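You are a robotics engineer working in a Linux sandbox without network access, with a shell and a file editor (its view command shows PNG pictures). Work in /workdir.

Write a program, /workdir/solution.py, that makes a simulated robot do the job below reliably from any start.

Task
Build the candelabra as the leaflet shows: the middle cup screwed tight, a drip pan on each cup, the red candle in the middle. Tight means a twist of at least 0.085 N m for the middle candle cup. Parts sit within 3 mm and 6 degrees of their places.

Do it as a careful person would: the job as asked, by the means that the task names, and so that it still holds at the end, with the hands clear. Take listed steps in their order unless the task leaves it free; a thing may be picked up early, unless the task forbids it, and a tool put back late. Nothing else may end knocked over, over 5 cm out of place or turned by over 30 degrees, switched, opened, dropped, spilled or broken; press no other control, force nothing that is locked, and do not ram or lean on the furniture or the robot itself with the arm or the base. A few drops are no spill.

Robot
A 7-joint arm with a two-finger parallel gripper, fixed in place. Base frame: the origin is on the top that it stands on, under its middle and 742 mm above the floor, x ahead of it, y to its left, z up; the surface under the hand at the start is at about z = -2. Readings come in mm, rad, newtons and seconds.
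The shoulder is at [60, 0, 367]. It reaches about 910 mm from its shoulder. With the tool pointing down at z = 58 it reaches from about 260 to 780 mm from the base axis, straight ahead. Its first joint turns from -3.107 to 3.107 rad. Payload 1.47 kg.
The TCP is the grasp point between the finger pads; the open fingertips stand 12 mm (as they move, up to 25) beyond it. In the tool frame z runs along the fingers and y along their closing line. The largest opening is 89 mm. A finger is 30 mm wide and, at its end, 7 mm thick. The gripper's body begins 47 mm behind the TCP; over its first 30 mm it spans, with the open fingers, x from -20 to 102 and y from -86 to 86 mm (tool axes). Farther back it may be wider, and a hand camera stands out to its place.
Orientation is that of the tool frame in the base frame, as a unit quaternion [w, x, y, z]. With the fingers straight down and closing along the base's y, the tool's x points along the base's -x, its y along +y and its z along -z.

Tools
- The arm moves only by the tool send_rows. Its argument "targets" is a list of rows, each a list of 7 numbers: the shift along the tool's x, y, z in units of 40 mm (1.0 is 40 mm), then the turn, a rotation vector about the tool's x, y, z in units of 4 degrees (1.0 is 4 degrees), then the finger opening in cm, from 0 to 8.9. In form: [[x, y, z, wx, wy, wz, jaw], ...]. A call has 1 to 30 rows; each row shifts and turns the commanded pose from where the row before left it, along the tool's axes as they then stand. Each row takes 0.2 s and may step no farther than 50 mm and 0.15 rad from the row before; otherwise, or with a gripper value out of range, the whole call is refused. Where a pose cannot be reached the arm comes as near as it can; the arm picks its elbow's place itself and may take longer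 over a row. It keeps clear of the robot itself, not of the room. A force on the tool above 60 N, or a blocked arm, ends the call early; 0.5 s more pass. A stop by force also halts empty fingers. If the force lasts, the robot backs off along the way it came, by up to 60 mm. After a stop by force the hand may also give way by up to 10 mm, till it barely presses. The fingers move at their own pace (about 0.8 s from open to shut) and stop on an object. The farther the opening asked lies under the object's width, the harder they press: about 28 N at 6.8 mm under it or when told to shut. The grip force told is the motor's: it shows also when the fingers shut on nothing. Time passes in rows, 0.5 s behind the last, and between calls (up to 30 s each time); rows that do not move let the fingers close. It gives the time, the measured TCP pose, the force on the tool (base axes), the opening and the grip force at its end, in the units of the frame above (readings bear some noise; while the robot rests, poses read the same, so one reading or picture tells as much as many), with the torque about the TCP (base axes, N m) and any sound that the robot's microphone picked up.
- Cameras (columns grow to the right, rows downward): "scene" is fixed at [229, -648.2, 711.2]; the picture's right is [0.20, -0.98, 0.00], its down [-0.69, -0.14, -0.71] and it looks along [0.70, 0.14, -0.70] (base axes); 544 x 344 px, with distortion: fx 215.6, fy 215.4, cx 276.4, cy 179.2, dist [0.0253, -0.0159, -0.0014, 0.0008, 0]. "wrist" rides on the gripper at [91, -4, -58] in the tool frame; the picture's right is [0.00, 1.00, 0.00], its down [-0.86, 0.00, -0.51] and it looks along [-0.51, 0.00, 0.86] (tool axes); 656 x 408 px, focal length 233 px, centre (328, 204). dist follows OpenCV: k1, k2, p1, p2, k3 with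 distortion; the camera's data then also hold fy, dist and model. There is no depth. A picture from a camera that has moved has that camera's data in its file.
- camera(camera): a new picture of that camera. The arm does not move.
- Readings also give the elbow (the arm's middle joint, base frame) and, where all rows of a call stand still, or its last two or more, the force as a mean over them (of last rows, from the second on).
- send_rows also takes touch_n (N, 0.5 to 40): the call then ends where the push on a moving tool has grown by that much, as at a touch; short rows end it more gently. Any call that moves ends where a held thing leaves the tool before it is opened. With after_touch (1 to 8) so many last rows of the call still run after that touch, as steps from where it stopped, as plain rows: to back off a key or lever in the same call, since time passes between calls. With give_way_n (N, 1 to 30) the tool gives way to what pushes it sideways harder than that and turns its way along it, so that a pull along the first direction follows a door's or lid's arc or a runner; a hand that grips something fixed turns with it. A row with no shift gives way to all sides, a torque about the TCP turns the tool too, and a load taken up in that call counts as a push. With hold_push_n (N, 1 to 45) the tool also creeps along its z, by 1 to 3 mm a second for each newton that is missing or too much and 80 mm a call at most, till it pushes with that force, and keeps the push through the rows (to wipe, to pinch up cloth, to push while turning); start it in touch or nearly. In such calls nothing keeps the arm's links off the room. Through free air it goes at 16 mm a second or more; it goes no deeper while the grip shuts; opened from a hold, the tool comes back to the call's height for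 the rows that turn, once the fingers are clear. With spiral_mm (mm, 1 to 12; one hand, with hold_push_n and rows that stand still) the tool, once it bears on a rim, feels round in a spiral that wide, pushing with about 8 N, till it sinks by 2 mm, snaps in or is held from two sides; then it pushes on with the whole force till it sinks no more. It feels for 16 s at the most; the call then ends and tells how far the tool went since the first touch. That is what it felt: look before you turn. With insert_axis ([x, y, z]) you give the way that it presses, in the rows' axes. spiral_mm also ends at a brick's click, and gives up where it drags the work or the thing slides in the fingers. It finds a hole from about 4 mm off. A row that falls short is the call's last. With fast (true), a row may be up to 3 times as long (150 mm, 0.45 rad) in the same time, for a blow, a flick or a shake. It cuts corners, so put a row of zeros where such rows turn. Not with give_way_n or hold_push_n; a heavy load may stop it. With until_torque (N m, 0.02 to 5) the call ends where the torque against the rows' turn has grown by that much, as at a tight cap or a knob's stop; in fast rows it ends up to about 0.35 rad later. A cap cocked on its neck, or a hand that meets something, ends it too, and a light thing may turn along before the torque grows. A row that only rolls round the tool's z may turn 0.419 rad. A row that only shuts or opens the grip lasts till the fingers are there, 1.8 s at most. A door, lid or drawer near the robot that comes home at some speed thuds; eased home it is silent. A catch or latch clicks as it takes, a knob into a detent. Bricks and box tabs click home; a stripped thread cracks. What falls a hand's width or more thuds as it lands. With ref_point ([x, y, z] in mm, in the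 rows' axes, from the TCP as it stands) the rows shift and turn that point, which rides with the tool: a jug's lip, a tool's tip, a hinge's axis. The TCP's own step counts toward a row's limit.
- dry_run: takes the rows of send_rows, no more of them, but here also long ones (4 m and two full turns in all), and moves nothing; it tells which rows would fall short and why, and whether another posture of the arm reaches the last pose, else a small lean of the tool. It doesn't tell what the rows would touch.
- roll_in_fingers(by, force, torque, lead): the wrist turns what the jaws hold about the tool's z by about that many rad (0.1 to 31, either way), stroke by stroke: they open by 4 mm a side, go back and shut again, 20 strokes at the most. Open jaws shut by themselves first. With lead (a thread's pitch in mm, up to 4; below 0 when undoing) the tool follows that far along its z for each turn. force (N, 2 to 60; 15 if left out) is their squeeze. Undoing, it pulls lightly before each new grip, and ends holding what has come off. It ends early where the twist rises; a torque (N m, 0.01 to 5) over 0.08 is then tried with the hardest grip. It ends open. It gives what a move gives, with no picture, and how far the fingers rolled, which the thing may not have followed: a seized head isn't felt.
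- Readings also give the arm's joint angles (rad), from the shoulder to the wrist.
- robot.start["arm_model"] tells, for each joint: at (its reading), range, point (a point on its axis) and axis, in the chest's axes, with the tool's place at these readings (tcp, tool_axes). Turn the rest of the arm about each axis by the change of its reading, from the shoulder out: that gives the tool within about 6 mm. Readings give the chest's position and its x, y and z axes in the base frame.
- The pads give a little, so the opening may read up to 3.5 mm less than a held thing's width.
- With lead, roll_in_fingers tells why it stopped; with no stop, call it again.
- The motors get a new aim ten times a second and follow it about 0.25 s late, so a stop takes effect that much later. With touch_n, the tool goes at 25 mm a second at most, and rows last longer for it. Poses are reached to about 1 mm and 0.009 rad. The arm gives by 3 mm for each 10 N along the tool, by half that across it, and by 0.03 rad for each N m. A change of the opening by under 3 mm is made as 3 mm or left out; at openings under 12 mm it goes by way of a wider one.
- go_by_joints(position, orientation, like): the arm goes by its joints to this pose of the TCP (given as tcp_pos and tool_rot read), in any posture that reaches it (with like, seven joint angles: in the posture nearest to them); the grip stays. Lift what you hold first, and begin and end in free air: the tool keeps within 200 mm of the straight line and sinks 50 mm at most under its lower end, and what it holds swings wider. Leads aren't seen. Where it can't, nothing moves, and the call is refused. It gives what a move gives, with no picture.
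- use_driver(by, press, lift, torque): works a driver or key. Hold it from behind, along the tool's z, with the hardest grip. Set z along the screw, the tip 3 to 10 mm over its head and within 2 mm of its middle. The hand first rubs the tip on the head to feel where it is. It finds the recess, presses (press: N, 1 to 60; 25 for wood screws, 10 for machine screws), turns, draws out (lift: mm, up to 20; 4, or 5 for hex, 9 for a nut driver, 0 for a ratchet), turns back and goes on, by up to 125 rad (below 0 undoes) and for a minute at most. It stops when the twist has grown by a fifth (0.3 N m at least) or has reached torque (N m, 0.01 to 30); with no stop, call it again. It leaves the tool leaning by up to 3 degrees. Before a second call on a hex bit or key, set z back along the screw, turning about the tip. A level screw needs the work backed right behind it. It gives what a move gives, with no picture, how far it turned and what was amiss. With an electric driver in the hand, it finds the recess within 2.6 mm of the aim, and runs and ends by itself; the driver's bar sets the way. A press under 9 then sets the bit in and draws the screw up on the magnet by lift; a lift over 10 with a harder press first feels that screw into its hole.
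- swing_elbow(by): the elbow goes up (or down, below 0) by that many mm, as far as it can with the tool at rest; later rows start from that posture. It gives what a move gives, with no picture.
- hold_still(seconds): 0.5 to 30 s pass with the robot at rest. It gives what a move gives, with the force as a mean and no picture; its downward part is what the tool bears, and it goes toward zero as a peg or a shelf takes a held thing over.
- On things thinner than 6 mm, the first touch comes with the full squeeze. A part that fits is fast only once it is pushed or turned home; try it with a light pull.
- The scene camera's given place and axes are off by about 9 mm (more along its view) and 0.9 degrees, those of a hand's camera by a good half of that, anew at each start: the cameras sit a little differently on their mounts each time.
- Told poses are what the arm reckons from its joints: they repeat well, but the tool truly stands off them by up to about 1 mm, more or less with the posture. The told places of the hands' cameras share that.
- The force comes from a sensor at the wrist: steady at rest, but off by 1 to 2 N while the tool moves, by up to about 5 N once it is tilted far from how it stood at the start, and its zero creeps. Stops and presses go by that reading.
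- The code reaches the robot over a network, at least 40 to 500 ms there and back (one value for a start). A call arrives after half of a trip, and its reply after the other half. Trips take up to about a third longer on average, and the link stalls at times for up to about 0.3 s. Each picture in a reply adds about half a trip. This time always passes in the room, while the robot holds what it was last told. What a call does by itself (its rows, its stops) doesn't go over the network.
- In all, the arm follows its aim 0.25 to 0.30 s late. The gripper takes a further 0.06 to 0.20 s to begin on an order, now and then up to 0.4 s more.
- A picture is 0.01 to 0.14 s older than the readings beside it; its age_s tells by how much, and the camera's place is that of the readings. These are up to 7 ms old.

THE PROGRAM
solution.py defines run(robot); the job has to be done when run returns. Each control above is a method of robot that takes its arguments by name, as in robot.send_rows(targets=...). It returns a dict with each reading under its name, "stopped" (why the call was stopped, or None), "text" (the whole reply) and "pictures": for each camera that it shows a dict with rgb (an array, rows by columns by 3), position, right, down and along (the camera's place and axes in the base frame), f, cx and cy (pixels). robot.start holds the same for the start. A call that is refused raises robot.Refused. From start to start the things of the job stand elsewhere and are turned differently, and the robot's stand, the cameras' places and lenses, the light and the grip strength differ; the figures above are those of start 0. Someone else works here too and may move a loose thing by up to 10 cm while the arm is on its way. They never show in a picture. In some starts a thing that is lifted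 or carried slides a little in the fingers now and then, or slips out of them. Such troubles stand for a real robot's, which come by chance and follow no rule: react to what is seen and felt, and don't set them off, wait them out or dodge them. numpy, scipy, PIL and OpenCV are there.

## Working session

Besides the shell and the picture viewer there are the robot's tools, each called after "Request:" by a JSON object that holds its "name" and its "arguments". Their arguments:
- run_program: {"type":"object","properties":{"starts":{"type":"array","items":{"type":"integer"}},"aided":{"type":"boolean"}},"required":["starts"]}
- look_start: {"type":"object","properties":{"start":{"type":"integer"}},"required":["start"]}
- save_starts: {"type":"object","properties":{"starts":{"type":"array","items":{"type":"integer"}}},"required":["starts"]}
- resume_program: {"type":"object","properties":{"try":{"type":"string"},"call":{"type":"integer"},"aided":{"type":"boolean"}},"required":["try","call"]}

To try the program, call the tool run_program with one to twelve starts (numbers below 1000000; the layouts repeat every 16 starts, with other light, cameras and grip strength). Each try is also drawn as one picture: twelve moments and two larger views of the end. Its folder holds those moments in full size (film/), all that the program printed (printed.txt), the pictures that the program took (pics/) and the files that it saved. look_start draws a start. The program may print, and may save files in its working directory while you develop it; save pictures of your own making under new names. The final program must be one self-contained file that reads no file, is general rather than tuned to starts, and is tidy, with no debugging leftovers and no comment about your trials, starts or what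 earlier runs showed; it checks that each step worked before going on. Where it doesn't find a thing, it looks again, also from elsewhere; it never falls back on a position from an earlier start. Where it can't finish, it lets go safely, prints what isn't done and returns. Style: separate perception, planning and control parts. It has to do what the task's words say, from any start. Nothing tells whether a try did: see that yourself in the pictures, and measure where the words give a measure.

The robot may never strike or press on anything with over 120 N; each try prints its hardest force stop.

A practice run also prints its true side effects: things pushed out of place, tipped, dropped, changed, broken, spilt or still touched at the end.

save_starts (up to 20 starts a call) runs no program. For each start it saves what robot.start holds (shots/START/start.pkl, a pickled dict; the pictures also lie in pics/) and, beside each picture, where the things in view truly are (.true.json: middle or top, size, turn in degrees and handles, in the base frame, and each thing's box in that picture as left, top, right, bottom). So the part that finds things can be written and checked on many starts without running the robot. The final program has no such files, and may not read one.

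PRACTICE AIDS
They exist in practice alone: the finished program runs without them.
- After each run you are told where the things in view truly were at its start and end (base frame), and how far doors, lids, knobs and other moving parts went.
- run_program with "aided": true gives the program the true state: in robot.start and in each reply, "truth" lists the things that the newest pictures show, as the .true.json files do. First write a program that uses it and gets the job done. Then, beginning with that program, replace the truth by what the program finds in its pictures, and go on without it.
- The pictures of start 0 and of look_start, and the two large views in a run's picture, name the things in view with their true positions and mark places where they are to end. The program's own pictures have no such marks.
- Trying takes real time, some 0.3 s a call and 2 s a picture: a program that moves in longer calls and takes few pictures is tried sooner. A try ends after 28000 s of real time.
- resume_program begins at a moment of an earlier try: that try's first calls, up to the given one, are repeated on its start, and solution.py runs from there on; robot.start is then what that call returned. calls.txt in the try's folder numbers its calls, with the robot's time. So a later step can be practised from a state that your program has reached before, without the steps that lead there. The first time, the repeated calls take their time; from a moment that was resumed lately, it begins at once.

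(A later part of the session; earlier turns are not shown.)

```bash
cd /workdir && cat src/34_search.py src/36_scene.py src/38_hold.py
```

```text
class Volume:
    """The colours on which the views agree, at the points of a grid over the table."""

    def __init__(self, views, centre, half, heights, cell, screens=(), picture=lambda view: view.colours):
        across = np.arange(-half, half + 1, cell)
        self.cell = cell
        self.points = grid(centre[0] + across, centre[1] + across, heights).reshape(len(across), len(across), -1, 3)
        flat = self.points.reshape(-1, 3)
        moments = np.zeros((3, len(flat), picture(views[0]).shape[2]), np.float32)
        count = np.zeros(len(flat))
        for view in views:
            pixels = view.project(flat)
            seen = np.flatnonzero(sample(view.uncovered(screens), pixels))
            values = sample(picture(view), pixels[seen])
            weight = (400 / np.maximum(norm(flat[seen] - view.eye, axis=1, keepdims=True), 300)) ** 3
            count[seen] += 1
            for power in range(3):
                moments[power, seen] += weight * values ** power
        mean, mean_square = moments[1:] / (moments[0] + 1e-6) * (count >= 2)[:, None]
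        shape = self.points.shape[:3] + (-1,)
        self.mean = mean.reshape(shape)
        self.agreed = np.maximum(mean - 0.7 * np.sqrt(np.maximum(mean_square - mean ** 2, 0)), 0).reshape(shape)

    def blobs(self, values, inner, outer):
        """How much the values stand out from those round them, at these two sizes."""
        near, far = (ndimage.gaussian_filter(values, (s / self.cell, s / self.cell, 0), mode="nearest")
                     for s in (inner, outer))
        return near - far

    def peaks(self, values, least, apart):
        """The points where the values peak, the highest first."""
        top, level = values.max(2), values.argmax(2)
        rows, columns = np.nonzero((top > least) & (top == ndimage.maximum_filter(top, int(2 * apart / self.cell) | 1)))
        order = np.argsort(-top[rows, columns])
        return self.points[rows, columns, level[rows, columns]][order]


def best_views(views, point, count, screens=()):
    """Near views that show the point from different sides."""
    usable = [v for v in views if v.frames(v.project(point), 12) and not v.hidden(point[None], [*screens, *v.hand], -3)[0]]
    chosen = []

    def merit(view):
        novelty = min([0.6] + [angle_between(view.eye - point, other.eye - point) for other in chosen])
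        return np.sqrt(novelty + 0.02) / norm(view.eye - point)

    while usable and len(chosen) < count:
        chosen.append(max(usable, key=merit))
        usable.remove(chosen[-1])
    return chosen


def likeliest(bodies, views, others, least):
    """The body with the most evidence in the views, if they bear out enough of it."""
    judged = [(Agreement(body, views, others), body) for body in bodies]
    judged = [(agreement.evidence, body) for agreement, body in judged if agreement.share > least]
    return max(judged, key=lambda pair: pair[0])[1] if judged else None


def leaflet_faces(pose, across, views):
    """Each view's picture of a leaflet's face at this pose, and where the view shows that face."""
    points = apply(pose, across[:, None, None] * Y + np.arange(25, 240, 2.5)[:, None] * (Z - LEAFLET_LEAN * X))
    for view in views:
        pixels = view.project(points)
        seen = (dot(unit(view.eye - points), pose[:3, 0] + LEAFLET_LEAN * Z) > 0.25) & (sample(view.clear, pixels) > 0)
        if seen.any():
            yield np.log(sample(view.image, pixels)[..., 2] + 20), seen


def print_agreement(pose, views):
    """From 0 to 1: how well the views agree on the print of a leaflet at this pose."""
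    total = energy = count = 0
    for light, seen in leaflet_faces(pose, np.arange(-200, 201, 2.5), views):
        detail = seen * np.tanh(20 * (cv2.GaussianBlur(light, (0, 0), 1) - cv2.GaussianBlur(light, (0, 0), 3)))
        total, energy, count = total + detail, energy + detail ** 2, count + seen
    return np.sum(total ** 2 - energy) / (np.sum((count - 1) * energy) + 500)


def leaflet_between_sides(pose, views):
    """The leaflet in this plane, sized and centred by its two side edges."""
    across = np.arange(-450, 451, 2.5)
    steps, count = 0, 50
    for light, seen in leaflet_faces(pose, across, views):
        steps = steps + abs((seen * np.tanh(30 * np.gradient(light, axis=0))).sum(1))
        count = count + seen.sum(1)
    sides = ndimage.gaussian_filter1d(steps / count, 1)
    widths = across - across[:, None]
    merit = np.where(abs(widths / LEAFLET_WIDTH - 1.05) < 0.15, sides + sides[:, None] + 0.001 * widths, 0)
    left, right = np.unravel_index(merit.argmax(), merit.shape)
    return Body(LEAFLET, pose @ shift((across[left] + across[right]) / 2 * Y), (widths[left, right] + 12) / LEAFLET_WIDTH)


def find_leaflets(points, views):
    """The leaflets, as sloping planes among the features that stand above the table."""
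    points = points[(points[:, 2] > 30) & (points[:, 2] < LEAFLET_TOP) & (norm(points, axis=1) < 1200)]
    points = points[np.unique((points // 6).astype(int), axis=0, return_index=True)[1]]
    yaws = rad(np.arange(0, 360, 0.5))
    leaflets = []
    while len(points) > 8:
        offsets = (heading(yaws) + LEAFLET_LEAN * Z) @ points.T
        votes = np.array([np.bincount((row + 1500.5).astype(int), minlength=3000) for row in offsets], np.float32)
        best, cell = np.unravel_index(cv2.GaussianBlur(votes, (13, 1), 2).argmax(), votes.shape)
        on_plane = abs(offsets[best] - cell + 1500) < 5
        if on_plane.sum() < 8:
            break
        along = np.median(dot(points[on_plane], heading(yaws[best] + np.pi / 2)))
        pose = turn(yaws[best] * Z) @ shift([cell - 1500, along, 0])
        points = points[~on_plane]
        if print_agreement(pose, views) > 0.33:
            for nudge in (turn(0.02 * Z), shift(2 * X), turn(0.01 * Z), shift(X), turn(0.005 * Z)):
                pose = max((pose, pose @ nudge, pose @ inverse(nudge)), key=lambda p: print_agreement(p, views))
            if print_agreement(pose, views) > 0.5:
                leaflets.append(leaflet_between_sides(pose, views))
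                points = points[leaflets[-1].distance(points) > 25]
    return leaflets


def dark_discs(views, centre, half, height, screens):
    """Places on the table that are dark over about the foot's width, and not beyond."""
    volume = Volume(views, centre, half, [height + FOOT_RIM], 5, screens)
    radius = 5 * norm(grid(*[np.arange(-17, 18)] * 2), axis=1).reshape(35, 35)
    inner, ring = radius < 55, (radius > 70) & (radius < 85)
    response = cv2.filter2D(volume.mean[:, :, 0, DARK], -1, inner / inner.sum() - ring / ring.sum())
    return volume.peaks(response[..., None], 0.3, 50)[:4] - FOOT_RIM * Z


def find_foot(views, screens):
    """The foot, and with it the table's height and the kit's scale."""
    for spot in dark_discs(views, (400, 0), 750, 0, screens):
        near = best_views(views, spot + 60 * Z, 6, screens)
        foot = fit(Body(FOOT, shift(spot)), near, leeway(15, 0, 0.1), screens, (10, 6, 4, 2, 1.5))
        if len(near) > 1 and abs(foot.position[2]) < 25 and 0.8 < foot.scale < 1.3:
            if Agreement(foot, near, screens).share > 0.55:
                return foot
    return None


def refine_foot(foot, views):
    """The foot with the turn of its square stem, from close views."""
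    foot = fit(foot, views, leeway(3, 0, 0.02))
    stem = Shape("stem", FOOT.solids[1:])
    tries = [fit(Body(stem, foot.pose @ turn(rad(yaw) * Z), foot.scale), views, leeway((0.3, 0.3, 0), (0, 0, 20)),
                 reaches=(3, 2, 1.5, 1.5)) for yaw in range(0, 90, 15)]
    stem = max(tries, key=lambda body: Agreement(body, views, tolerance=0.5).share)
    return fit(foot.at(stem.pose), views, leeway(1, (0, 0, 2), 0.01), reaches=(1.5, 1.5))


def table_colour_round(foot, views):
    ring = foot.point(90 * heading(np.linspace(0, 2 * np.pi, 60)))
    return np.median(np.vstack([sample(view.image, view.project(ring))[sample(view.clear, view.project(ring)) > 0]
                                for view in views]), 0)


def find_rack(views, foot, screens):
    """The wooden rack, by its row of dark holes."""
    holes = foot.scale * RACK_HOLES
    volume = Volume(views, foot.position, 400, [foot.position[2] + holes[0, 2]], 2.5, screens, lambda v: v.image)
    pits = np.clip(volume.blobs(-np.log(volume.mean[..., 0] + 20), 2.5, 5)[..., 0], -0.1, 0.1).astype(np.float32)
    yaws = rad(np.arange(0, 180, 2))
    rows = np.zeros(pits.shape + (len(yaws),), np.float32)
    for (index, yaw), place in itertools.product(enumerate(yaws), range(-3, 4)):
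        step = np.round(place * holes[2, 1] * heading(yaw + np.pi / 2)[:2] / volume.cell).astype(int)
        moved = np.roll(pits, step, (0, 1))
        rows[..., index] += moved if place % 2 else -abs(moved)
    racks = []
    for spot in volume.peaks(rows.max(2, keepdims=True), 0.1, 15)[:5]:
        row, column, _ = np.round((spot - volume.points[0, 0, 0]) / volume.cell).astype(int)
        for yaw in yaws[rows[row, column].argmax()] + np.array([0, np.pi]):
            rack = Body(RACK, shift([*spot[:2], foot.position[2]]) @ turn(yaw * Z), foot.scale)
            racks.append(fit(rack, best_views(views, spot, 4, screens), leeway((5, 5, 0), (0, 0, 3)), screens, (3, 1.5)))
    return likeliest(racks, views, screens, 0.3)


class Identifier:
    """Works out which part, lying how, makes a coloured spot."""

    def __init__(self, views, foot, screens):
        self.views, self.screens = views, screens
        self.table, self.scale = foot.position[2], foot.scale
        self.masks = {view: view.uncovered([foot, *screens]) for view in views}
        self.random = np.random.default_rng(0)

    def colour_scores(self, shape, poses, views):
        """For each pose: how well the pictures' colours suit the shape there, and it keeps above the table."""
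        scores, lowest = [], np.inf
        for solid in (s for s in shape.solids if s.colour is not None):
            points = solid.surface(4.0)
            points = points[np.linspace(0, len(points) - 1, 41).astype(int)]
            points = apply_each(poses, self.scale * apply(solid.pose, points))
            lowest = np.minimum(lowest, points[..., 2].min(1))
            for view in views:
                pixels = view.project(points)
                scores.append(np.where(sample(self.masks[view], pixels), view.colour_at(pixels, solid.colour), 0.4).mean(1))
        return np.mean(scores, 0) - 0.02 * np.maximum(self.table - 2 - lowest, 0)

    def climb(self, shape, poses, spot, views, freedom):
        """The best of the poses after some random improvement, and its score."""
        poses = poses[np.argsort(-self.colour_scores(shape, poses, views))[:6]]
        for size in (1, 1, 0.5, 0.5):
            steps = self.random.normal(size=(2, 20 * len(poses), 3)) * size
            steps[:, :len(poses)] = 0
            moves = shift(spot + steps[0] * [3, 3, 3 * freedom]) @ turn(0.1 * steps[1] * [freedom, freedom, 1])
            tries = moves @ shift(-spot) @ np.tile(poses, (20, 1, 1))
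            scores = self.colour_scores(shape, tries, views).reshape(20, -1)
            poses = tries.reshape(20, -1, 4, 4)[scores.argmax(0), np.arange(len(poses))]
        return poses[scores.max(0).argmax()], scores.max()

    def guesses(self, shape, spot, views, unusual):
        """Bodies to start fitting from: in the shape's rests, or else in any pose at all."""
        first = shape.solids[0]
        anchor = shift(-self.scale * apply(first.pose, (first.low + first.high) / 2))
        if unusual:
            rotations = Rotation.random(2500 if shape is ARM else 200, random_state=self.random)
            families = np.split(shift(spot) @ frame(rotations.as_matrix()) @ anchor, 2)
        else:
            families = []
            for rest in shape.rests:
                lift = self.table - Body(shape, rest @ anchor, self.scale).surface[:, 2].min()
                if abs(lift + 8 - spot[2]) < 20 + shape.height / 2:
                    yaws = turn(np.outer(rad(np.arange(0, 360, 1.5)), Z))
                    offsets = self.random.uniform(-1, 1, (len(yaws), 3)) * [1, 1, 0] * max(2 * first.high[0] - 24, 4)
                    families.append(shift([*spot[:2], lift] + offsets) @ yaws @ rest @ anchor)
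        for family in families:
            pose, score = self.climb(shape, family, spot, views, float(unusual))
            body = Body(shape, pose, self.scale)
            yield score, body
            if shape is not ARM and (unusual or abs(body.axis[2]) < 0.9):
                yield score, body.at(turned_about(pose, np.pi * (pose[:3, 0] if unusual else Z), body.middle))

    def supported(self, body, others):
        lowest = body.surface[:, 2].min() - self.table
        return lowest > -5 and min([lowest - 3] + [other.distance(body.surface).min() for other in others]) < 5

    def identify(self, spot, shapes, others):
        views = best_views(self.views, spot, 4, self.screens)
        if len(views) < 2:
            return None
        others = [*self.screens, *(b for b in others if norm(b.middle - spot) < b.radius + 120)]
        least = 0.55 if shapes[0] in CANDLES else 0.65
        judged = []
        for unusual, enough in ((False, least + 0.12), (True, least)):
            guesses = [guess for shape in shapes for guess in self.guesses(shape, spot, views[:3], unusual)]
            bar = max([0.3] + [0.6 * score for score, _ in guesses])
            for body in (body for score, body in guesses if score > bar):
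                around = list(others)
                if body.shape in CANDLES and body.axis[2] > 0.97:
                    around.append(Body(SLEEVE, shift([*body.position[:2], self.table]), self.scale))
                prior = leeway(5, 10) if unusual or body.shape is ARM else leeway((5, 5, 3), (2, 2, 15))
                for reaches in ((5, 3.5), (2.5, 1.5)):
                    body = fit(turned_to_sockets(body, views) if body.shape is HUB else body, views, prior, around, reaches)
                agreement = Agreement(body, views, around)
                if agreement.share > least and self.supported(body, around):
                    judged.append(((agreement.share - least + 0.05 * (1 - unusual)) * agreement.seen, agreement.share, body))
            _, share, body = max(judged, key=lambda entry: entry[0], default=(0, 0, None))
            if share > enough:
                return body
        return None


def turned_to_sockets(hub, views):
    """The hub turned about its axis so that its sockets lie on the dark spots of its top."""
    poses = hub.pose @ turn(np.outer(rad(np.arange(-45, 45, 2)), Z))
    sockets = apply_each(poses, hub.scale * np.vstack([apply(s, grid([-2, 2], [-2, 2], [0])) for s in SOCKETS]))
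    light = sum(np.log(sample(view.image, view.project(sockets))[..., 0] + 10).mean(1) for view in views)
    return hub.at(poses[light.argmin()])


def coloured_spots(views, centre, half, foot, screens):
    """Places where something of a part's size and colour is, each with the parts that it could be."""
    volume = Volume(views, centre, half, foot.position[2] + np.arange(8, 110, 8), 5, screens)
    for colour, shapes in ((GREEN, [GREEN_CANDLE]), (RED, [RED_CANDLE]), (WARM, [HUB, COLUMN, COLLAR, PAN, CUP, ARM])):
        for spot in volume.peaks(volume.blobs(volume.agreed[..., colour], 10, 25), 0.09, 20)[:30]:
            yield spot, shapes


def find_block(candles, views, foot, screens):
    """The block in which these upright candles stand."""
    blocks = []
    feet = np.array([[*candle.middle[:2], foot.position[2]] for candle in candles])
    for a, b in itertools.combinations(feet, 2):
        for hole in BLOCK_HOLES:
            block = Body(BLOCK, shift(a) @ turn(yaw_of(b - a) * Z) @ shift(-foot.scale * hole[0] * X), foot.scale)
            filled = (cKDTree(block.point(BLOCK_HOLES)).query(feet)[0] < 9).sum()
            blocks.append((filled + norm(b - a) / 1000, block))
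    most = max([2] + [filled for filled, _ in blocks])
    return likeliest([block for filled, block in blocks if filled == most], views, [*screens, *candles], 0)


def enclosure(points):
    """An upright prism round a cloud of points."""
    points = (points[:, None] + grid(*[(-6, 6)] * 3)).reshape(-1, 3)
    outline = cv2.convexHull(points[:, :2].astype(np.float32))[:, 0]
    return Body(Shape("clutter", [Prism(outline, 2 * points[:, 2].max(), None, turn(-np.pi / 2 * X))]))


def find_clutter(views, foot, screens, known):
    """The strongly coloured things that are no parts of the kit."""
    volume = Volume(views, foot.position, 650, foot.position[2] + np.arange(10, 101, 10), 10, screens)
    solid = volume.agreed[..., WARM:].max(-1) > 0.55
    points = volume.points[solid]
    solid[solid] = cKDTree(np.vstack([body.surface[:, :2] for body in known])).query(points[:, :2])[0] > 15
    labels, count = ndimage.label(solid, np.ones((3, 3, 3)))
    clouds = (volume.points[labels == label + 1] for label in range(count))
    return [enclosure(cloud) for cloud in clouds if len(cloud) > 60]
class Scene:
    """What is known about the things on the table."""

    def __init__(self):
        self.screens, self.clutter, self.loose = [STAND], [], []
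        self.foot = self.rack = self.block = self.tabletop = None
        self.mounted = {}

    @property
    def table(self):
        return self.foot.position[2] if self.foot else 0.0

    @property
    def work(self):
        """The candelabra as far as it is built."""
        return compound("candelabra", [self.foot, *self.mounted.values()], self.foot.pose)

    def bodies(self, without=()):
        known = [*self.screens, self.foot, self.rack, self.block, *self.mounted.values(), *self.loose]
        return [body for body in known if body and body not in without]

    def obstacles(self, without=()):
        return self.bodies(without) + self.clutter

    def near(self, point, without=()):
        """The bodies that may hide something at this point."""
        return [body for body in self.bodies(without) if norm(body.middle - point) < body.radius + 130]

    def mark_tabletop(self):
        """Takes the area between the things on the table to be table."""
        things = [body for body in (self.foot, self.rack, self.block) if body]
        corners = [body.point(grid(*zip(*body.shape.bounds)) * 0.7) for body in things]
        self.tabletop = Delaunay(np.vstack(corners + [body.middle for body in self.loose])[:, :2])

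    def on_table(self, points):
        return self.tabletop.find_simplex(points[:, :2]) >= 0

    def seat_pose(self, seat):
        carrier = self.mounted.get(seat.carrier, self.foot)
        return carrier.pose @ frame(seat.place[:3, :3], self.foot.scale * seat.place[:3, 3])

    def missing(self):
        """The shapes of which fewer lie about than are still needed."""
        needed = Counter(seat.shape for seat in SEATS if seat not in self.mounted)
        return list(needed - Counter(body.shape for body in self.loose))

    def move_work(self, pose):
        change = pose @ inverse(self.foot.pose)
        self.foot = self.foot.at(pose)
        self.mounted = {seat: body.at(change @ body.pose) for seat, body in self.mounted.items()}

    def set_foot(self, foot):
        self.foot = foot
        self.loose = [Body(body.shape, body.pose, foot.scale) for body in self.loose]

    def follow_seat(self, seat, views):
        if not self.follow_work(views):
            return False
        if seat.carrier:
            carrier = self.mounted[seat.carrier]
            self.mounted[seat.carrier] = fit(carrier, views, leeway((1, 1, 0.1), (0.2, 0.2, 1)), self.near(carrier.middle, [carrier]), (3, 1.5))
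        return True

    def refit_mounted(self, seat, views):
        self.follow_work(views)
        body = self.mounted[seat]
        self.mounted[seat] = fit(body, views, leeway(2, 2), self.near(body.middle, [body]), (4, 2, 1.5))

    def open_seats(self):
        return next((seats for step in STEPS if (seats := [seat for seat in step if seat not in self.mounted])), [])

    def follow_work(self, views):
        """Takes up a small shift of the candelabra; false if it is no longer where it was."""
        others = self.near(self.foot.middle, [self.foot, *self.mounted.values()])
        turning = 3 if len(self.mounted) > 1 else 0.3
        work = fit(self.work, views, leeway((3, 3, 0), (0, 0, turning)), others, (5, 2.5, 1.5), self.foot.position)
        agreement = Agreement(work, views, others, 1.5)
        if agreement.share > 0.5:
            self.move_work(work.pose)
        return agreement.share > 0.5 or agreement.seen < 30

    def find_work(self, views):
        """Finds the candelabra again after it was moved."""
        work, tries = self.work, []
        for spot in dark_discs(views, self.foot.position, 260, self.table, self.screens):
            near = best_views(views, spot + 60 * Z, 3, self.screens)
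            for yaw in rad(np.arange(0, 360, 15 if len(self.mounted) > 1 else 360)):
                guess = work.at(frame(work.pose[:3, :3], spot) @ turn(yaw * Z))
                tries.append(fit(guess, near, leeway((10, 10, 0), (0, 0, 10)), self.screens, (8, 4, 2, 1.5), spot))
        work = likeliest(tries, views, self.screens, 0.5)
        if work:
            self.move_work(work.pose)
        return work is not None

    def refitted(self, body, views, prior):
        """The body as these views show it; None if it is not there."""
        others = self.near(body.middle, [body])
        fitted = fit(body, views, prior, others, (6, 3, 1.5, 1.5))
        return fitted if Agreement(fitted, views, others, 1.3).share > 0.55 else None

    def replace(self, old, new):
        self.loose = [body for body in self.loose if body is not old] + [new] * (new is not None)
        return new

    def update(self, part, views, prior):
        return self.replace(part, self.refitted(part, views, prior))

    def forget_moved(self, views):
        """Forgets the loose parts that these views show to be gone; returns them."""
        gone = []
        for body in self.loose:
            close = [v for v in views if v.frames(v.project(body.middle), 15) and norm(v.eye - body.middle) < 380]
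            agreement = Agreement(body, close, self.near(body.middle, [body]), 2.0)
            if agreement.seen > 40 and agreement.share < 0.4:
                gone.append(body)
        self.loose = [body for body in self.loose if body not in gone]
        return gone

    def search(self, views, centre, half):
        """Adds the missing parts that the views show; returns the spots that stay unexplained."""
        identifier = Identifier(views, self.foot, self.screens)
        unexplained = []
        for spot, shapes in coloured_spots(views, centre, half, self.foot, self.screens):
            if set(shapes) & set(self.missing()) and not self.explains(spot):
                body = identifier.identify(spot, shapes, self.bodies(self.screens))
                if body and not self.explains(body.middle):
                    self.loose.append(body)
                else:
                    unexplained.append(spot)
        standing = [body for body in self.loose if body.shape in CANDLES and body.axis[2] > 0.97]
        if not self.block or sum(self.block.distance(candle.position[None])[0] > 0 for candle in standing) > 1:
            self.block = find_block(standing, views, self.foot, self.screens) or self.block
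        return [spot for spot in unexplained if not self.explains(spot)]

    def explains(self, spot):
        column = spot - np.outer([0, 10, 20], Z)
        return any(body.distance(column).min() < 12 for body in [*self.loose, *self.mounted.values()])
class Hold:
    """A part between the fingers, with its pose in the tool's frame."""

    def __init__(self, part, grip):
        place = part.pose @ grip.place
        point = part.point(grip.place[:3, 3])
        self.grip, self.width = grip, part.scale * grip.width
        if grip.round:
            squaring = swing(place[:3, 2], unit(place[:3, 2] * [1, 0, 1]))
        else:
            squaring = swing(place[:3, 1], np.sign(place[1, 1]) * Y)
        self.part = part.at(shift(-point[1] * Y) @ turned_about(part.pose, squaring, point))

    def body(self, tool):
        return self.part.at(tool @ self.part.pose)

    def fitted(self, view, body, freedom, reaches):
        axes = axes_frame(view.tool[:3, 1], (body.pose @ self.grip.place)[:3, 2])[:3, :3]
        prior = leeway((freedom, 0.1, freedom), (0.2, 2 * freedom, 2 * freedom if self.grip.round else 0.2), axes=axes)
        return fit(body, [view], prior, (), reaches, body.point(self.grip.place[:3, 3]))

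    def follow(self, view, others):
        """Takes up how the part now sits in the fingers; returns the share of it that the view bears out."""
        body = self.body(view.tool)
        best = self.fitted(view, body, 1, (3, 1.5, 1.5))
        agreement = Agreement(best, [view], others)
        if agreement.share < 0.75:
            pivot = body.point(self.grip.place[:3, 3])
            slid = [body.at(shift(-drop * unit(Z - view.tool[2, 1] * view.tool[:3, 1]))
                            @ turned_about(body.pose, rad(angle) * view.tool[:3, 1], pivot))
                    for drop, angle in grid([0, 4, 8], [0, -10, 10, -22, 22])]
            best = likeliest([best] + [self.fitted(view, guess, 4, (10, 6, 3, 1.5)) for guess in slid], [view], others, -1)
            agreement = Agreement(best, [view], others)
        self.part = best.at(inverse(view.tool) @ best.pose)
        return agreement.share
```

```bash
cd /workdir && cat src/40_kinematics.py src/42_space.py src/44_grasps.py
```

```text
# =====================================================================================
# Planning
# =====================================================================================

DOWN = turn(np.pi * X)


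def leaning(azimuth, lean, roll=0.0):
    """The tool pointing down and leaning outward; at no roll its camera is on the outer side."""
    about = np.multiply.outer
    return turn(about(azimuth, Z)) @ turn(about(lean, -Y)) @ turn(about(roll, Z)) @ DOWN


class Kinematics:
    """The arm's forward and inverse kinematics, for many postures at once."""

    LEVER = 200.0
    STRAIGHTEST_ELBOW = 0.56

    def __init__(self, start):
        model = start["arm_model"]
        chest = frame(np.array(start["chest axes"]).T, start["chest position"])
        self.at = np.array(model["at"])
        self.low, self.high = (np.array(model["range"]) + [0.08, -0.08]).T
        self.low[3] = self.STRAIGHTEST_ELBOW
        self.points = apply(chest, np.array(model["point"]))
        self.axes = unit(np.array(model["axis"]) @ chest[:3, :3].T)
        _, tool_y, tool_z = np.array(model["tool_axes"])
        self.tool = chest @ axes_frame(tool_y, tool_z, model["tcp"])
        self.shoulder = self.points[0]
        self.skews = np.cross(np.eye(3), self.axes[:, None])

    def azimuth(self, point):
        return yaw_of(point - self.shoulder)

    def radius(self, point):
        return norm((point - self.shoulder)[..., :2], axis=-1)

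    def within_reach(self, tools):
        """Whether the wrist, which can circle the tool's axis, can be within an arm's length of the shoulder."""
        wrist = apply(inverse(self.tool), self.points[5])
        to_shoulder = self.shoulder - tools[..., :3, 3]
        along = dot(to_shoulder, tools[..., :3, 2])
        across = np.sqrt(abs(dot(to_shoulder, to_shoulder) - along ** 2))
        length = norm(self.points[[0, 5]] - self.points[3], axis=1).sum()
        return np.hypot(along - wrist[2], across - norm(wrist[:2])) < length - 2

    def links(self, joints):
        """How each link has moved from the model's posture: (7, postures, 4, 4)."""
        moved, result = np.eye(4), []
        for angle, skew, point in zip((joints - self.at).T, self.skews, self.points):
            angle = angle[:, None, None]
            rotation = np.eye(3) + np.sin(angle) * skew + (1 - np.cos(angle)) * (skew @ skew)
            moved = moved @ frame(rotation, point - rotation @ point)
            result.append(moved)
        return np.array(result)

    def forward(self, joints):
        return self.links(joints)[-1] @ self.tool

    def jacobians(self, links):
        axes = np.einsum("jnab,jb->nja", links[..., :3, :3], self.axes)
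        points = np.einsum("jnab,jb->nja", links[..., :3, :], np.c_[self.points, np.ones(7)])
        tcp = (links[-1] @ self.tool)[:, None, :3, 3]
        return np.swapaxes(np.concatenate([np.cross(axes, tcp - points) / self.LEVER, axes], 2), 1, 2)

    def first_guess(self, poses):
        flange = poses[:, :3, 3] - 250 * poses[:, :3, 2]
        joints = np.tile([0, 0.3, 0, 1.8, 0, 0.8, 0], (len(poses), 1))
        joints[:, 0] = self.azimuth(flange)
        rest = inverse(self.forward(joints)) @ poses
        joints[:, 6] = np.arctan2(rest[:, 1, 0] - rest[:, 0, 1], rest[:, 0, 0] + rest[:, 1, 1])
        return joints

    def solve(self, poses, joints=None, rounds=16):
        """Postures with the elbow up that come nearest to the poses, and which of them get there."""
        joints = self.first_guess(poses) if joints is None else np.broadcast_to(joints, (len(poses), 7))
        for number in range(rounds):
            links = self.links(joints)
            tool, jacobian = links[-1] @ self.tool, self.jacobians(links)
            error = np.c_[(poses - tool)[:, :3, 3] / self.LEVER,
                          np.cross(tool[:, :3, :3], poses[:, :3, :3], axis=1).sum(2) / 2]
            drift = -joints * [0, 0, 0.5, 0, 0.05, 0, 0] * (number < rounds - 5)
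            square = jacobian @ np.swapaxes(jacobian, 1, 2) + (2e-4 + 0.05 * dot(error, error))[:, None, None] * np.eye(6)
            effort = np.linalg.solve(square, error[..., None] - jacobian @ drift[..., None])
            step = drift + (jacobian * effort).sum(1)
            joints = joints + step / np.maximum(abs(step).max(1, keepdims=True) / 0.5, 1)
            joints[:, 6] = wrap(joints[:, 6])
            joints[:, :6] = joints[:, :6].clip(self.low[:6], self.high[:6])
        return joints, (norm(error, axis=1) < 2e-3) & (abs(joints[:, 6]) < self.high[6])

    def strain(self, joints):
        """How awkward the postures are: near a joint's end, or near to losing a direction of motion."""
        weakest = np.linalg.svd(self.jacobians(self.links(joints)), compute_uv=False)[:, -1]
        room = np.minimum(joints - self.low, self.high - joints)
        return ramp(weakest, 0.3, 0.05) ** 2 + (ramp(room, 0.3, 0) ** 2).sum(1) + 0.05 * abs(joints[:, [4, 6]]).sum(1)

    def balls(self, joints):
        """Balls that enclose the elbow, the forearm and the wrist: their centres and radii."""
        links = self.links(joints)
        across = np.array([[-1], [0], [1]])
        elbow = self.points[3] + 35 * across * self.axes[3]
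        forearm = self.points[4] - np.outer(np.arange(40, 341, 30), self.axes[4])
        wrist = self.points[5] + 45 * across * self.axes[5]
        centres = np.hstack([apply_each(links[3], np.vstack([elbow, forearm])), apply_each(links[4], wrist)])
        return centres, np.repeat([62, 50, 50], [len(elbow), len(forearm), len(wrist)])
def packed(low, high, radius, spacing):
    """Balls (x, y, z, radius) that fill a box."""
    inner = np.add(low, radius), np.subtract(high, radius)
    centres = grid(*[np.linspace(a, b, int(np.ceil((b - a) / spacing)) + 1) for a, b in zip(*inner)])
    return np.c_[centres, np.full(len(centres), radius)]


FINGER_BALLS = np.vstack([
    packed((-15.5, 0, -1), (15.5, 7.3, 0), 0.5, 10),
    packed((-15.5, 0, -41), (15.5, 7.5, -1), 3.75, 7),
    packed((-8, 6, -41), (8, 14, -11), 4, 8),
    *[packed((-15, 0, z - 9), (15, y, z + 9), 9, 12) for y, z in ((22, -47), (36, -58), (49, -69))]])
PALM_BALLS = np.vstack([
    packed((-27, -52, -85), (27, 52, -46), 12, 15),
    packed((-40, -54, -160), (40, 54, -80), 28, 26),
    packed((-62, -20, -123), (-22, 20, -83), 20, 20),
    packed((64, -28, -106), (116, 20, -48), 14, 15),
    [(x, 0, z, 20) for x, z in ((45, -115), (62, -103))],
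    [(0, 0, z, 50) for z in (-180, -210, -240, -270)]])


@cache
def hand_balls(opening):
    finger = FINGER_BALLS + [0, opening / 2, finger_reach(opening), 0]
    return np.vstack([PALM_BALLS, finger, finger * [1, -1, 1, 1]])


@cache
def outermost_balls(opening):
    """Those of the hand's balls that can be the first to meet a plane."""
    balls = hand_balls(opening)
    directions = unit(grid(np.linspace(-3, 3, 25), np.linspace(-1, 1, 9), [1]))
    return balls[np.unique((directions @ balls[:, :3].T + balls[:, 3]).argmax(1))]


def body_balls(body):
    return np.pad(body.surface[::2], ((0, 0), (0, 1)))


def lean_costs(tools):
    """Prefers a tool that points straight down; rules out one that lies flat or closes up and down."""
    lean = np.arccos(np.clip(-tools[..., 2, 2], -1, 1))
    cant, camera_down = abs(tools[..., 2, 1]), np.maximum(-tools[..., 2, 0], 0)
    return np.where((lean < rad(85)) & (cant < 0.8), lean ** 2 + lean ** 8 / 8 + 0.3 * camera_down + 2 * cant, np.inf)


def open_way(tools, way):
    """The nearest way to this one by which open fingers come off a part without brushing it."""
    closing = tools[..., :3, 1]
    return norm(way) * unit(way - dot(way, closing)[..., None] * closing)


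class Space:
    """Measures how much room is left between the robot and the things round it."""

    AMPLE, LEAST = 25.0, 3.0

    def __init__(self, kinematics, table, obstacles):
        self.kinematics, self.table, self.obstacles = kinematics, table, obstacles

    def gaps(self, centres, radii):
        """For each set of balls, its distance from the nearest obstacle. The table, being well known, counts double."""
        gaps = np.minimum(2 * (centres[..., 2] - radii - self.table), self.AMPLE)
        middles = centres.mean(1)
        extents = (norm(centres[0] - middles[0], axis=1) + radii).max() + self.AMPLE
        for body in self.obstacles:
            sets = np.flatnonzero(norm(middles - body.middle, axis=1) < extents + body.radius)
            offsets = centres[sets] - body.middle
            near, ball = np.nonzero(np.einsum("npi,npi->np", offsets, offsets) < (body.radius + radii + self.AMPLE) ** 2)
            if len(near):
                index = sets[near], ball
                gaps[index] = np.minimum(gaps[index], body.distance(centres[index]) - radii[ball])
        return gaps.min(1)

    def tool_gaps(self, tools, balls):
        return self.gaps(apply_each(tools, balls[:, :3]), balls[:, 3]) if len(tools) else np.zeros(0)

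    def arm_gaps(self, joints):
        return self.gaps(*self.kinematics.balls(joints)) if len(joints) else np.zeros(0)

    @classmethod
    def crowding(cls, gaps):
        return np.where(gaps < cls.LEAST, np.inf, 1.5 * ramp(gaps, 14, cls.LEAST) ** 2)

    def rough_costs(self, tools, opening):
        """A quick lower bound on the shaft costs, by the lean, the table and the arm's length alone."""
        costs = np.where(self.kinematics.within_reach(tools), lean_costs(tools), np.inf)
        free, balls = np.isfinite(costs), outermost_balls(opening)
        heights = tools[free][:, 2] @ np.c_[balls[:, :3], np.ones(len(balls))].T - balls[:, 3]
        costs[free] += self.crowding(2 * (heights.min(1) - self.table))
        return costs

    def shaft_costs(self, tools, way, openings):
        """How hard it is to work at these poses, and to come and go by this straight way."""
        gaps = np.where(np.isfinite(self.rough_costs(tools, openings[0])), self.AMPLE, 0)
        for share, is_open in ((0, True), (0, False), (0.3, True), (0.5, False), (1, True), (1, False)):
            free = gaps >= self.LEAST
            moved = shift(share * (open_way(tools[free], way) if is_open else way)) @ tools[free]
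            gaps[free] = np.minimum(gaps[free], self.tool_gaps(moved, hand_balls(openings[is_open])))
        costs = self.crowding(gaps) + lean_costs(tools)
        free = np.isfinite(costs)
        if free.any():
            low, reaches_low = self.kinematics.solve(tools[free])
            high, reaches_high = self.kinematics.solve(shift(way) @ tools[free], low, 8)
            strain = np.maximum(self.kinematics.strain(low), self.kinematics.strain(high))
            crowding = self.crowding(np.minimum(self.arm_gaps(low), self.arm_gaps(high)) - 6)
            smooth = abs(high - low).max(1) < 0.9
            costs[free] += np.where(reaches_low & reaches_high & smooth, strain + crowding, np.inf)
        return costs

    def slack(self, postures, balls):
        """By how much the way through these postures is wider than it has to be; it may be narrow at its ends."""
        joints = np.vstack([np.linspace(a, b, 3 + int(abs(b - a) @ [50, 50, 30, 30, 20, 20, 8]))
                            for a, b in zip(postures, postures[1:])])
        tools = self.kinematics.forward(joints)
        gaps = np.minimum(self.tool_gaps(tools, balls), self.arm_gaps(joints))
        allowed = [gaps[end] - 2 + 0.15 * norm((tools - tools[end])[:, :2, 3], axis=1) for end in (0, -1)]
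        return (gaps - np.minimum(np.minimum(*allowed), self.AMPLE - 3)).min(), gaps[1:].min() - min(gaps[0], 0)

    def route(self, start, goal, balls):
        """The postures by which to get to the goal, rising no higher than it takes; None if there is no way."""
        ends = self.kinematics.forward(np.array([start, goal]))
        tried = []
        for rise in (0, 25, 50, 80, 110, 150, 200, 260, 330, 400):
            lifts = np.maximum(ends[:, 2, 3].min() + rise - ends[:, 2, 3], 0)
            vias = self.kinematics.solve(shift(np.outer(lifts, Z)) @ ends, np.array([start, goal]), 10)[0]
            vias[:, 6] = (wrap(vias[:, 6] - [start[6], goal[6]]) + [start[6], goal[6]]).clip(-2.95, 2.95)
            postures = [*vias[lifts > 5], goal]
            slack, narrowest = self.slack([start, *postures], balls)
            if slack >= 0:
                return postures
            if narrowest > 0:
                tried.append((slack, postures))
        return max(tried, key=lambda entry: entry[0])[1] if tried else None
FINGER_ROOM = 16.0


class Grasps:
    """The ways in which the hand can take a part by one grip.

    poses: the tool in the part's frame, as (kinds, copies by the part's symmetry, 4, 4).
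    """

    DEPTH_COSTS = {4.5: 0.9, 7: 0.45, 11: 0.15, 16: 0.0}
    SIDE_COSTS = {0: 0.0, -6: 0.25, 6: 0.25, -10.5: 0.6, 10.5: 0.6}

    def __init__(self, part, grip):
        self.grip, self.width = grip, part.scale * grip.width
        self.openings = self.width, self.width + FINGER_ROOM
        tilt, depth, side = grid(rad(np.arange(-180, 180, 10)), list(self.DEPTH_COSTS), list(self.SIDE_COSTS)).T
        place = frame(grip.place[:3, :3], part.scale * grip.place[:3, 3])
        poses = place @ turn(np.outer(tilt, Y)) @ DOWN @ shift(np.outer(side, X) + np.outer(depth - finger_reach(self.width), Z))
        balls = hand_balls(self.width)
        gaps = part.at(np.eye(4)).distance(apply_each(poses, balls[:, :3])) - balls[:, 3]
        fits = (gaps.min(1) > -1.2) & (gaps[:, :len(PALM_BALLS)].min(1) > 8)
        self.poses = spins(part.shape.folds) @ poses[fits, None]
        self.costs = grip.cost + np.array([self.DEPTH_COSTS[d] + self.SIDE_COSTS[s] for d, s in zip(depth, side)])[fits]
        self.coaxial = (abs(self.poses[:, 0, :2, 2:]) < 1e-6).all((1, 2))


class Pick:
    """How to take a part: the tool's pose in the part's frame, the way in and out, and where the part can then go."""

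    def __init__(self, grasp, grip, way, goals, cost):
        self.grasp, self.grip, self.way, self.goals, self.cost = grasp, grip, way, goals, cost


class Goals:
    """Poses at any of which a part may be put, coming down from so high above them."""

    def __init__(self, poses, height, costs=0.0, seats=None):
        self.poses, self.height, self.seats = np.asarray(poses), height, seats
        self.costs = np.broadcast_to(costs, len(poses))
        self.coaxial = bool(seats) and seats[0].shape is CUP


class Planner:
    """Chooses grasps, places and viewpoints that the arm can reach without touching anything."""

    HOVER = 55.0

    def __init__(self, kinematics, scene):
        self.kinematics, self.scene = kinematics, scene
        self.known_grasps = {}
        self.random = np.random.default_rng(0)

    def space(self, without=()):
        return Space(self.kinematics, self.scene.table, self.scene.obstacles(without))

    def grasps(self, shape):
        if shape not in self.known_grasps:
            self.known_grasps[shape] = [Grasps(Body(shape, scale=self.scene.foot.scale), grip) for grip in shape.grips]
        return self.known_grasps[shape]

    def squared_up(self, part):
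        """A round part with its y axis level and, if it stands upright, with its x axis pointing away from the robot."""
        if part.shape.folds != ROUND:
            return part
        across = np.cross(Z, part.axis if abs(part.axis[2]) < 0.97 else part.position - self.kinematics.shoulder)
        return part.at(axes_frame(across, part.axis, part.position))

    def seat_goals(self, seats):
        return Goals([self.scene.seat_pose(seat) for seat in seats], self.scene.foot.scale * seats[0].gates[0] + 30, seats=seats)

    def way_out(self, part, direction, space):
        """The shortest move in this direction that frees the part; None if the part would run into something."""
        lengths = np.arange(0, 181, 10)
        gaps = space.tool_gaps(shift(np.outer(lengths, direction)), body_balls(part))
        passable = np.minimum.accumulate(gaps) > min(gaps[0], 1) - 2.5
        free = passable & (gaps > 10) & (lengths >= self.HOVER)
        return lengths[free.argmax()] * direction if free.any() else None

    @staticmethod
    def taking_costs(part, poses, way, openings, space):
        tools = part.pose @ poses
        costs = space.shaft_costs(tools, way, openings)
        alone = Space(space.kinematics, -np.inf, [part])
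        for length in (8, 20, 35):
            free = np.isfinite(costs)
            gaps = alone.tool_gaps(shift(open_way(tools[free], length * unit(way))) @ tools[free], hand_balls(openings[1]))
            costs[free] += np.where(gaps < Space.LEAST, np.inf, 0)
        return costs

    def putting_costs(self, poses, goals, openings, space):
        """For each kind of grasp, the cost of the best among a few of its most promising goals."""
        tools = (goals.poses[:, None] @ poses[:, None]).reshape(len(poses), -1, 4, 4)
        extra = np.repeat(goals.costs, poses.shape[1])
        camera_outward = dot(heading(self.kinematics.azimuth(tools[..., :3, 3])), tools[..., :3, 0])
        promise = space.rough_costs(tools, openings[0]) + extra + (camera_outward < -0.6)
        chosen = np.argsort(promise + self.random.uniform(0, 1, promise.shape), axis=1)[:, :8]
        tools = tools[np.arange(len(poses))[:, None], chosen]
        return (space.shaft_costs(tools, goals.height * Z, openings) + extra[chosen]).min(1)

    def batches(self, part, goals, space):
        """The kinds of grasp that may do, in batches, each with a lower bound on its cost."""
        for grasps in self.grasps(part.shape):
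            bounds = grasps.costs + space.rough_costs(part.pose @ grasps.poses, grasps.width).min(1)
            kinds = np.flatnonzero(np.isfinite(bounds) & (grasps.coaxial | (not goals.coaxial)))
            copies = grasps.poses[kinds, ::3 if goals.seats else ROUND]
            putting = space.rough_costs(goals.poses[:, None, None] @ copies, grasps.width)
            bounds[kinds] += (putting.min(2) + goals.costs[:, None]).min(0)
            kinds = kinds[np.argsort(bounds[kinds])][:np.isfinite(bounds[kinds]).sum()]
            size = 240 // max(part.shape.folds, 8)
            for first in range(0, len(kinds), size):
                yield bounds[kinds[first]], grasps, kinds[first:first + size]

    def best_pick(self, part, goals, way, batches, space):
        """Goes through the batches until none that is left can do much better than the best so far."""
        best, patience = None, 8
        for bound, grasps, kinds in batches:
            patience -= best is not None
            if best and (best.cost < bound + 0.5 or not patience):
                break
            taking = self.taking_costs(part, grasps.poses[kinds], way, grasps.openings, space)
            costs = grasps.costs[kinds] + taking.min(1)
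            free = costs < (best.cost if best else np.inf)
            if free.any():
                costs[free] += self.putting_costs(grasps.poses[kinds[free]], goals, grasps.openings, space)
            if costs.min() < (best.cost if best else np.inf):
                kind = costs.argmin()
                best = Pick(grasps.poses[kinds[kind], taking[kind].argmin()], grasps.grip, way, goals, costs[kind])
        return best

    def pick(self, part, goals):
        """The best way to take the part so that it can be put at one of the goals; straight up if possible."""
        space = self.space([part])
        batches = sorted(self.batches(part, goals, space), key=lambda batch: batch[0])[:60]
        slants = unit(heading(self.kinematics.azimuth(part.middle) + rad([180, 120, 240, 60, 300])) + 0.8 * Z)
        for direction in [Z, *slants]:
            way = self.way_out(part, direction, space)
            pick = self.best_pick(part, goals, way, batches, space) if way is not None else None
            if pick:
                return pick
        return None

    def free_spots(self, part):
        """Places amid the kit with room for the part and the hand, and how poor each is."""
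        scene, across = self.scene, np.arange(-400, 401, 15)
        spots = scene.foot.position + grid(across, across, [0])
        spots = spots[np.all([scene.on_table(spots + 15 * step) for step in (X, Y, -X, -Y)], 0)]
        room = np.min([np.minimum(body.distance(spots + 12 * Z), body.distance(spots + 70 * Z))
                       for body in scene.obstacles([part])], 0) - 0.8 * part.radius
        costs = (2 * ramp(room, 70, 10) ** 2 + abs(self.kinematics.radius(spots) - 480) / 200
                 + ramp(norm(spots - scene.foot.position, axis=1), 220, 120) + norm(spots - part.middle, axis=1) / 1000)
        costs[room < 10] = np.inf
        for _ in range(5):
            if len(costs) and np.isfinite(costs.min()):
                spot = spots[costs.argmin()]
                yield spot, costs.min()
                costs[norm(spots - spot, axis=1) < 60] = np.inf

    def rest_goals(self, part, rest):
        resting = part.at(rest)
        lifted = shift(-np.r_[resting.middle[:2], resting.surface[:, 2].min()]) @ rest
        turns = spins(1 if part.shape.folds == ROUND and abs(rest[2, 2]) > 0.99 else 12)
        entries = [(shift(spot) @ turn(self.kinematics.azimuth(spot) * Z) @ spin @ lifted, cost)
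                   for spot, cost in self.free_spots(part) for spin in turns]
        return Goals([pose for pose, _ in entries], self.HOVER, [cost for _, cost in entries]) if entries else None

    def pick_to_put_down(self, part):
        """A way to move the part to an open place, into the handiest rest that it can be brought to."""
        for rest in part.shape.rests:
            goals = self.rest_goals(part, rest)
            pick = goals and self.pick(part, goals)
            if pick:
                return pick
        return None

    def placing(self, hold, goals, joints):
        """Which goal to put the held part at, and which of its symmetric turns to give it there."""
        held, width = hold.part, hold.width
        turns = spins(held.shape.folds)
        tools = (goals.poses[:, None] @ turns @ inverse(held.pose)).reshape(-1, 4, 4)
        costs = np.repeat(goals.costs, len(turns)) + self.space().shaft_costs(tools, goals.height * Z, (width, width + FINGER_ROOM))
        costs += 0.05 * abs(self.kinematics.first_guess(tools)[:, 6] - joints[6])
        if not np.isfinite(costs.min()):
            return None
        goal, spin = divmod(costs.argmin(), len(turns))
        return goal, turns[spin]

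    def viewpoints(self, point, mount, balls, joints, eyes, nearest):
        """Postures from which the camera sees the point from another side than from these eyes, the best first."""
        side, lean, roll, distance = grid(rad([0, 90, 180, 270]), rad([0, 20, 45]), rad(np.arange(0, 360, 30)),
                                          nearest * np.array([1, 1.3, 1.7])).T
        distinct = (side == 0) | (lean == rad(20))
        tools = leaning(self.kinematics.azimuth(point) + side, lean, roll)[distinct]
        along = (tools @ mount)[:, :3, 2]
        places = point - distance[distinct, None] * along
        tools[:, :3, 3] = places - (tools @ mount)[:, :3, 3]
        costs = (2 * distance / nearest + 0.3 * lean)[distinct] + ramp(-along[:, 2], 0.88, 1)
        for eye in eyes:
            costs += 3 * ramp(angle_between(places - point, eye - point), rad(48), 0)
        for body in self.scene.near(point):
            if body.distance(point[None])[0] > 12:
                costs += 2 * body.crossed(places, along, 0, norm(places - point, axis=1), -6)
        space = self.space()
        free = space.tool_gaps(tools, balls) >= Space.AMPLE
        postures, reached = self.kinematics.solve(tools[free])
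        reached &= space.arm_gaps(postures) >= Space.AMPLE
        postures, costs = postures[reached], costs[free][reached]
        return postures[np.argsort(costs + 0.5 * self.kinematics.strain(postures) + 0.1 * abs(postures - joints).sum(1))]
```

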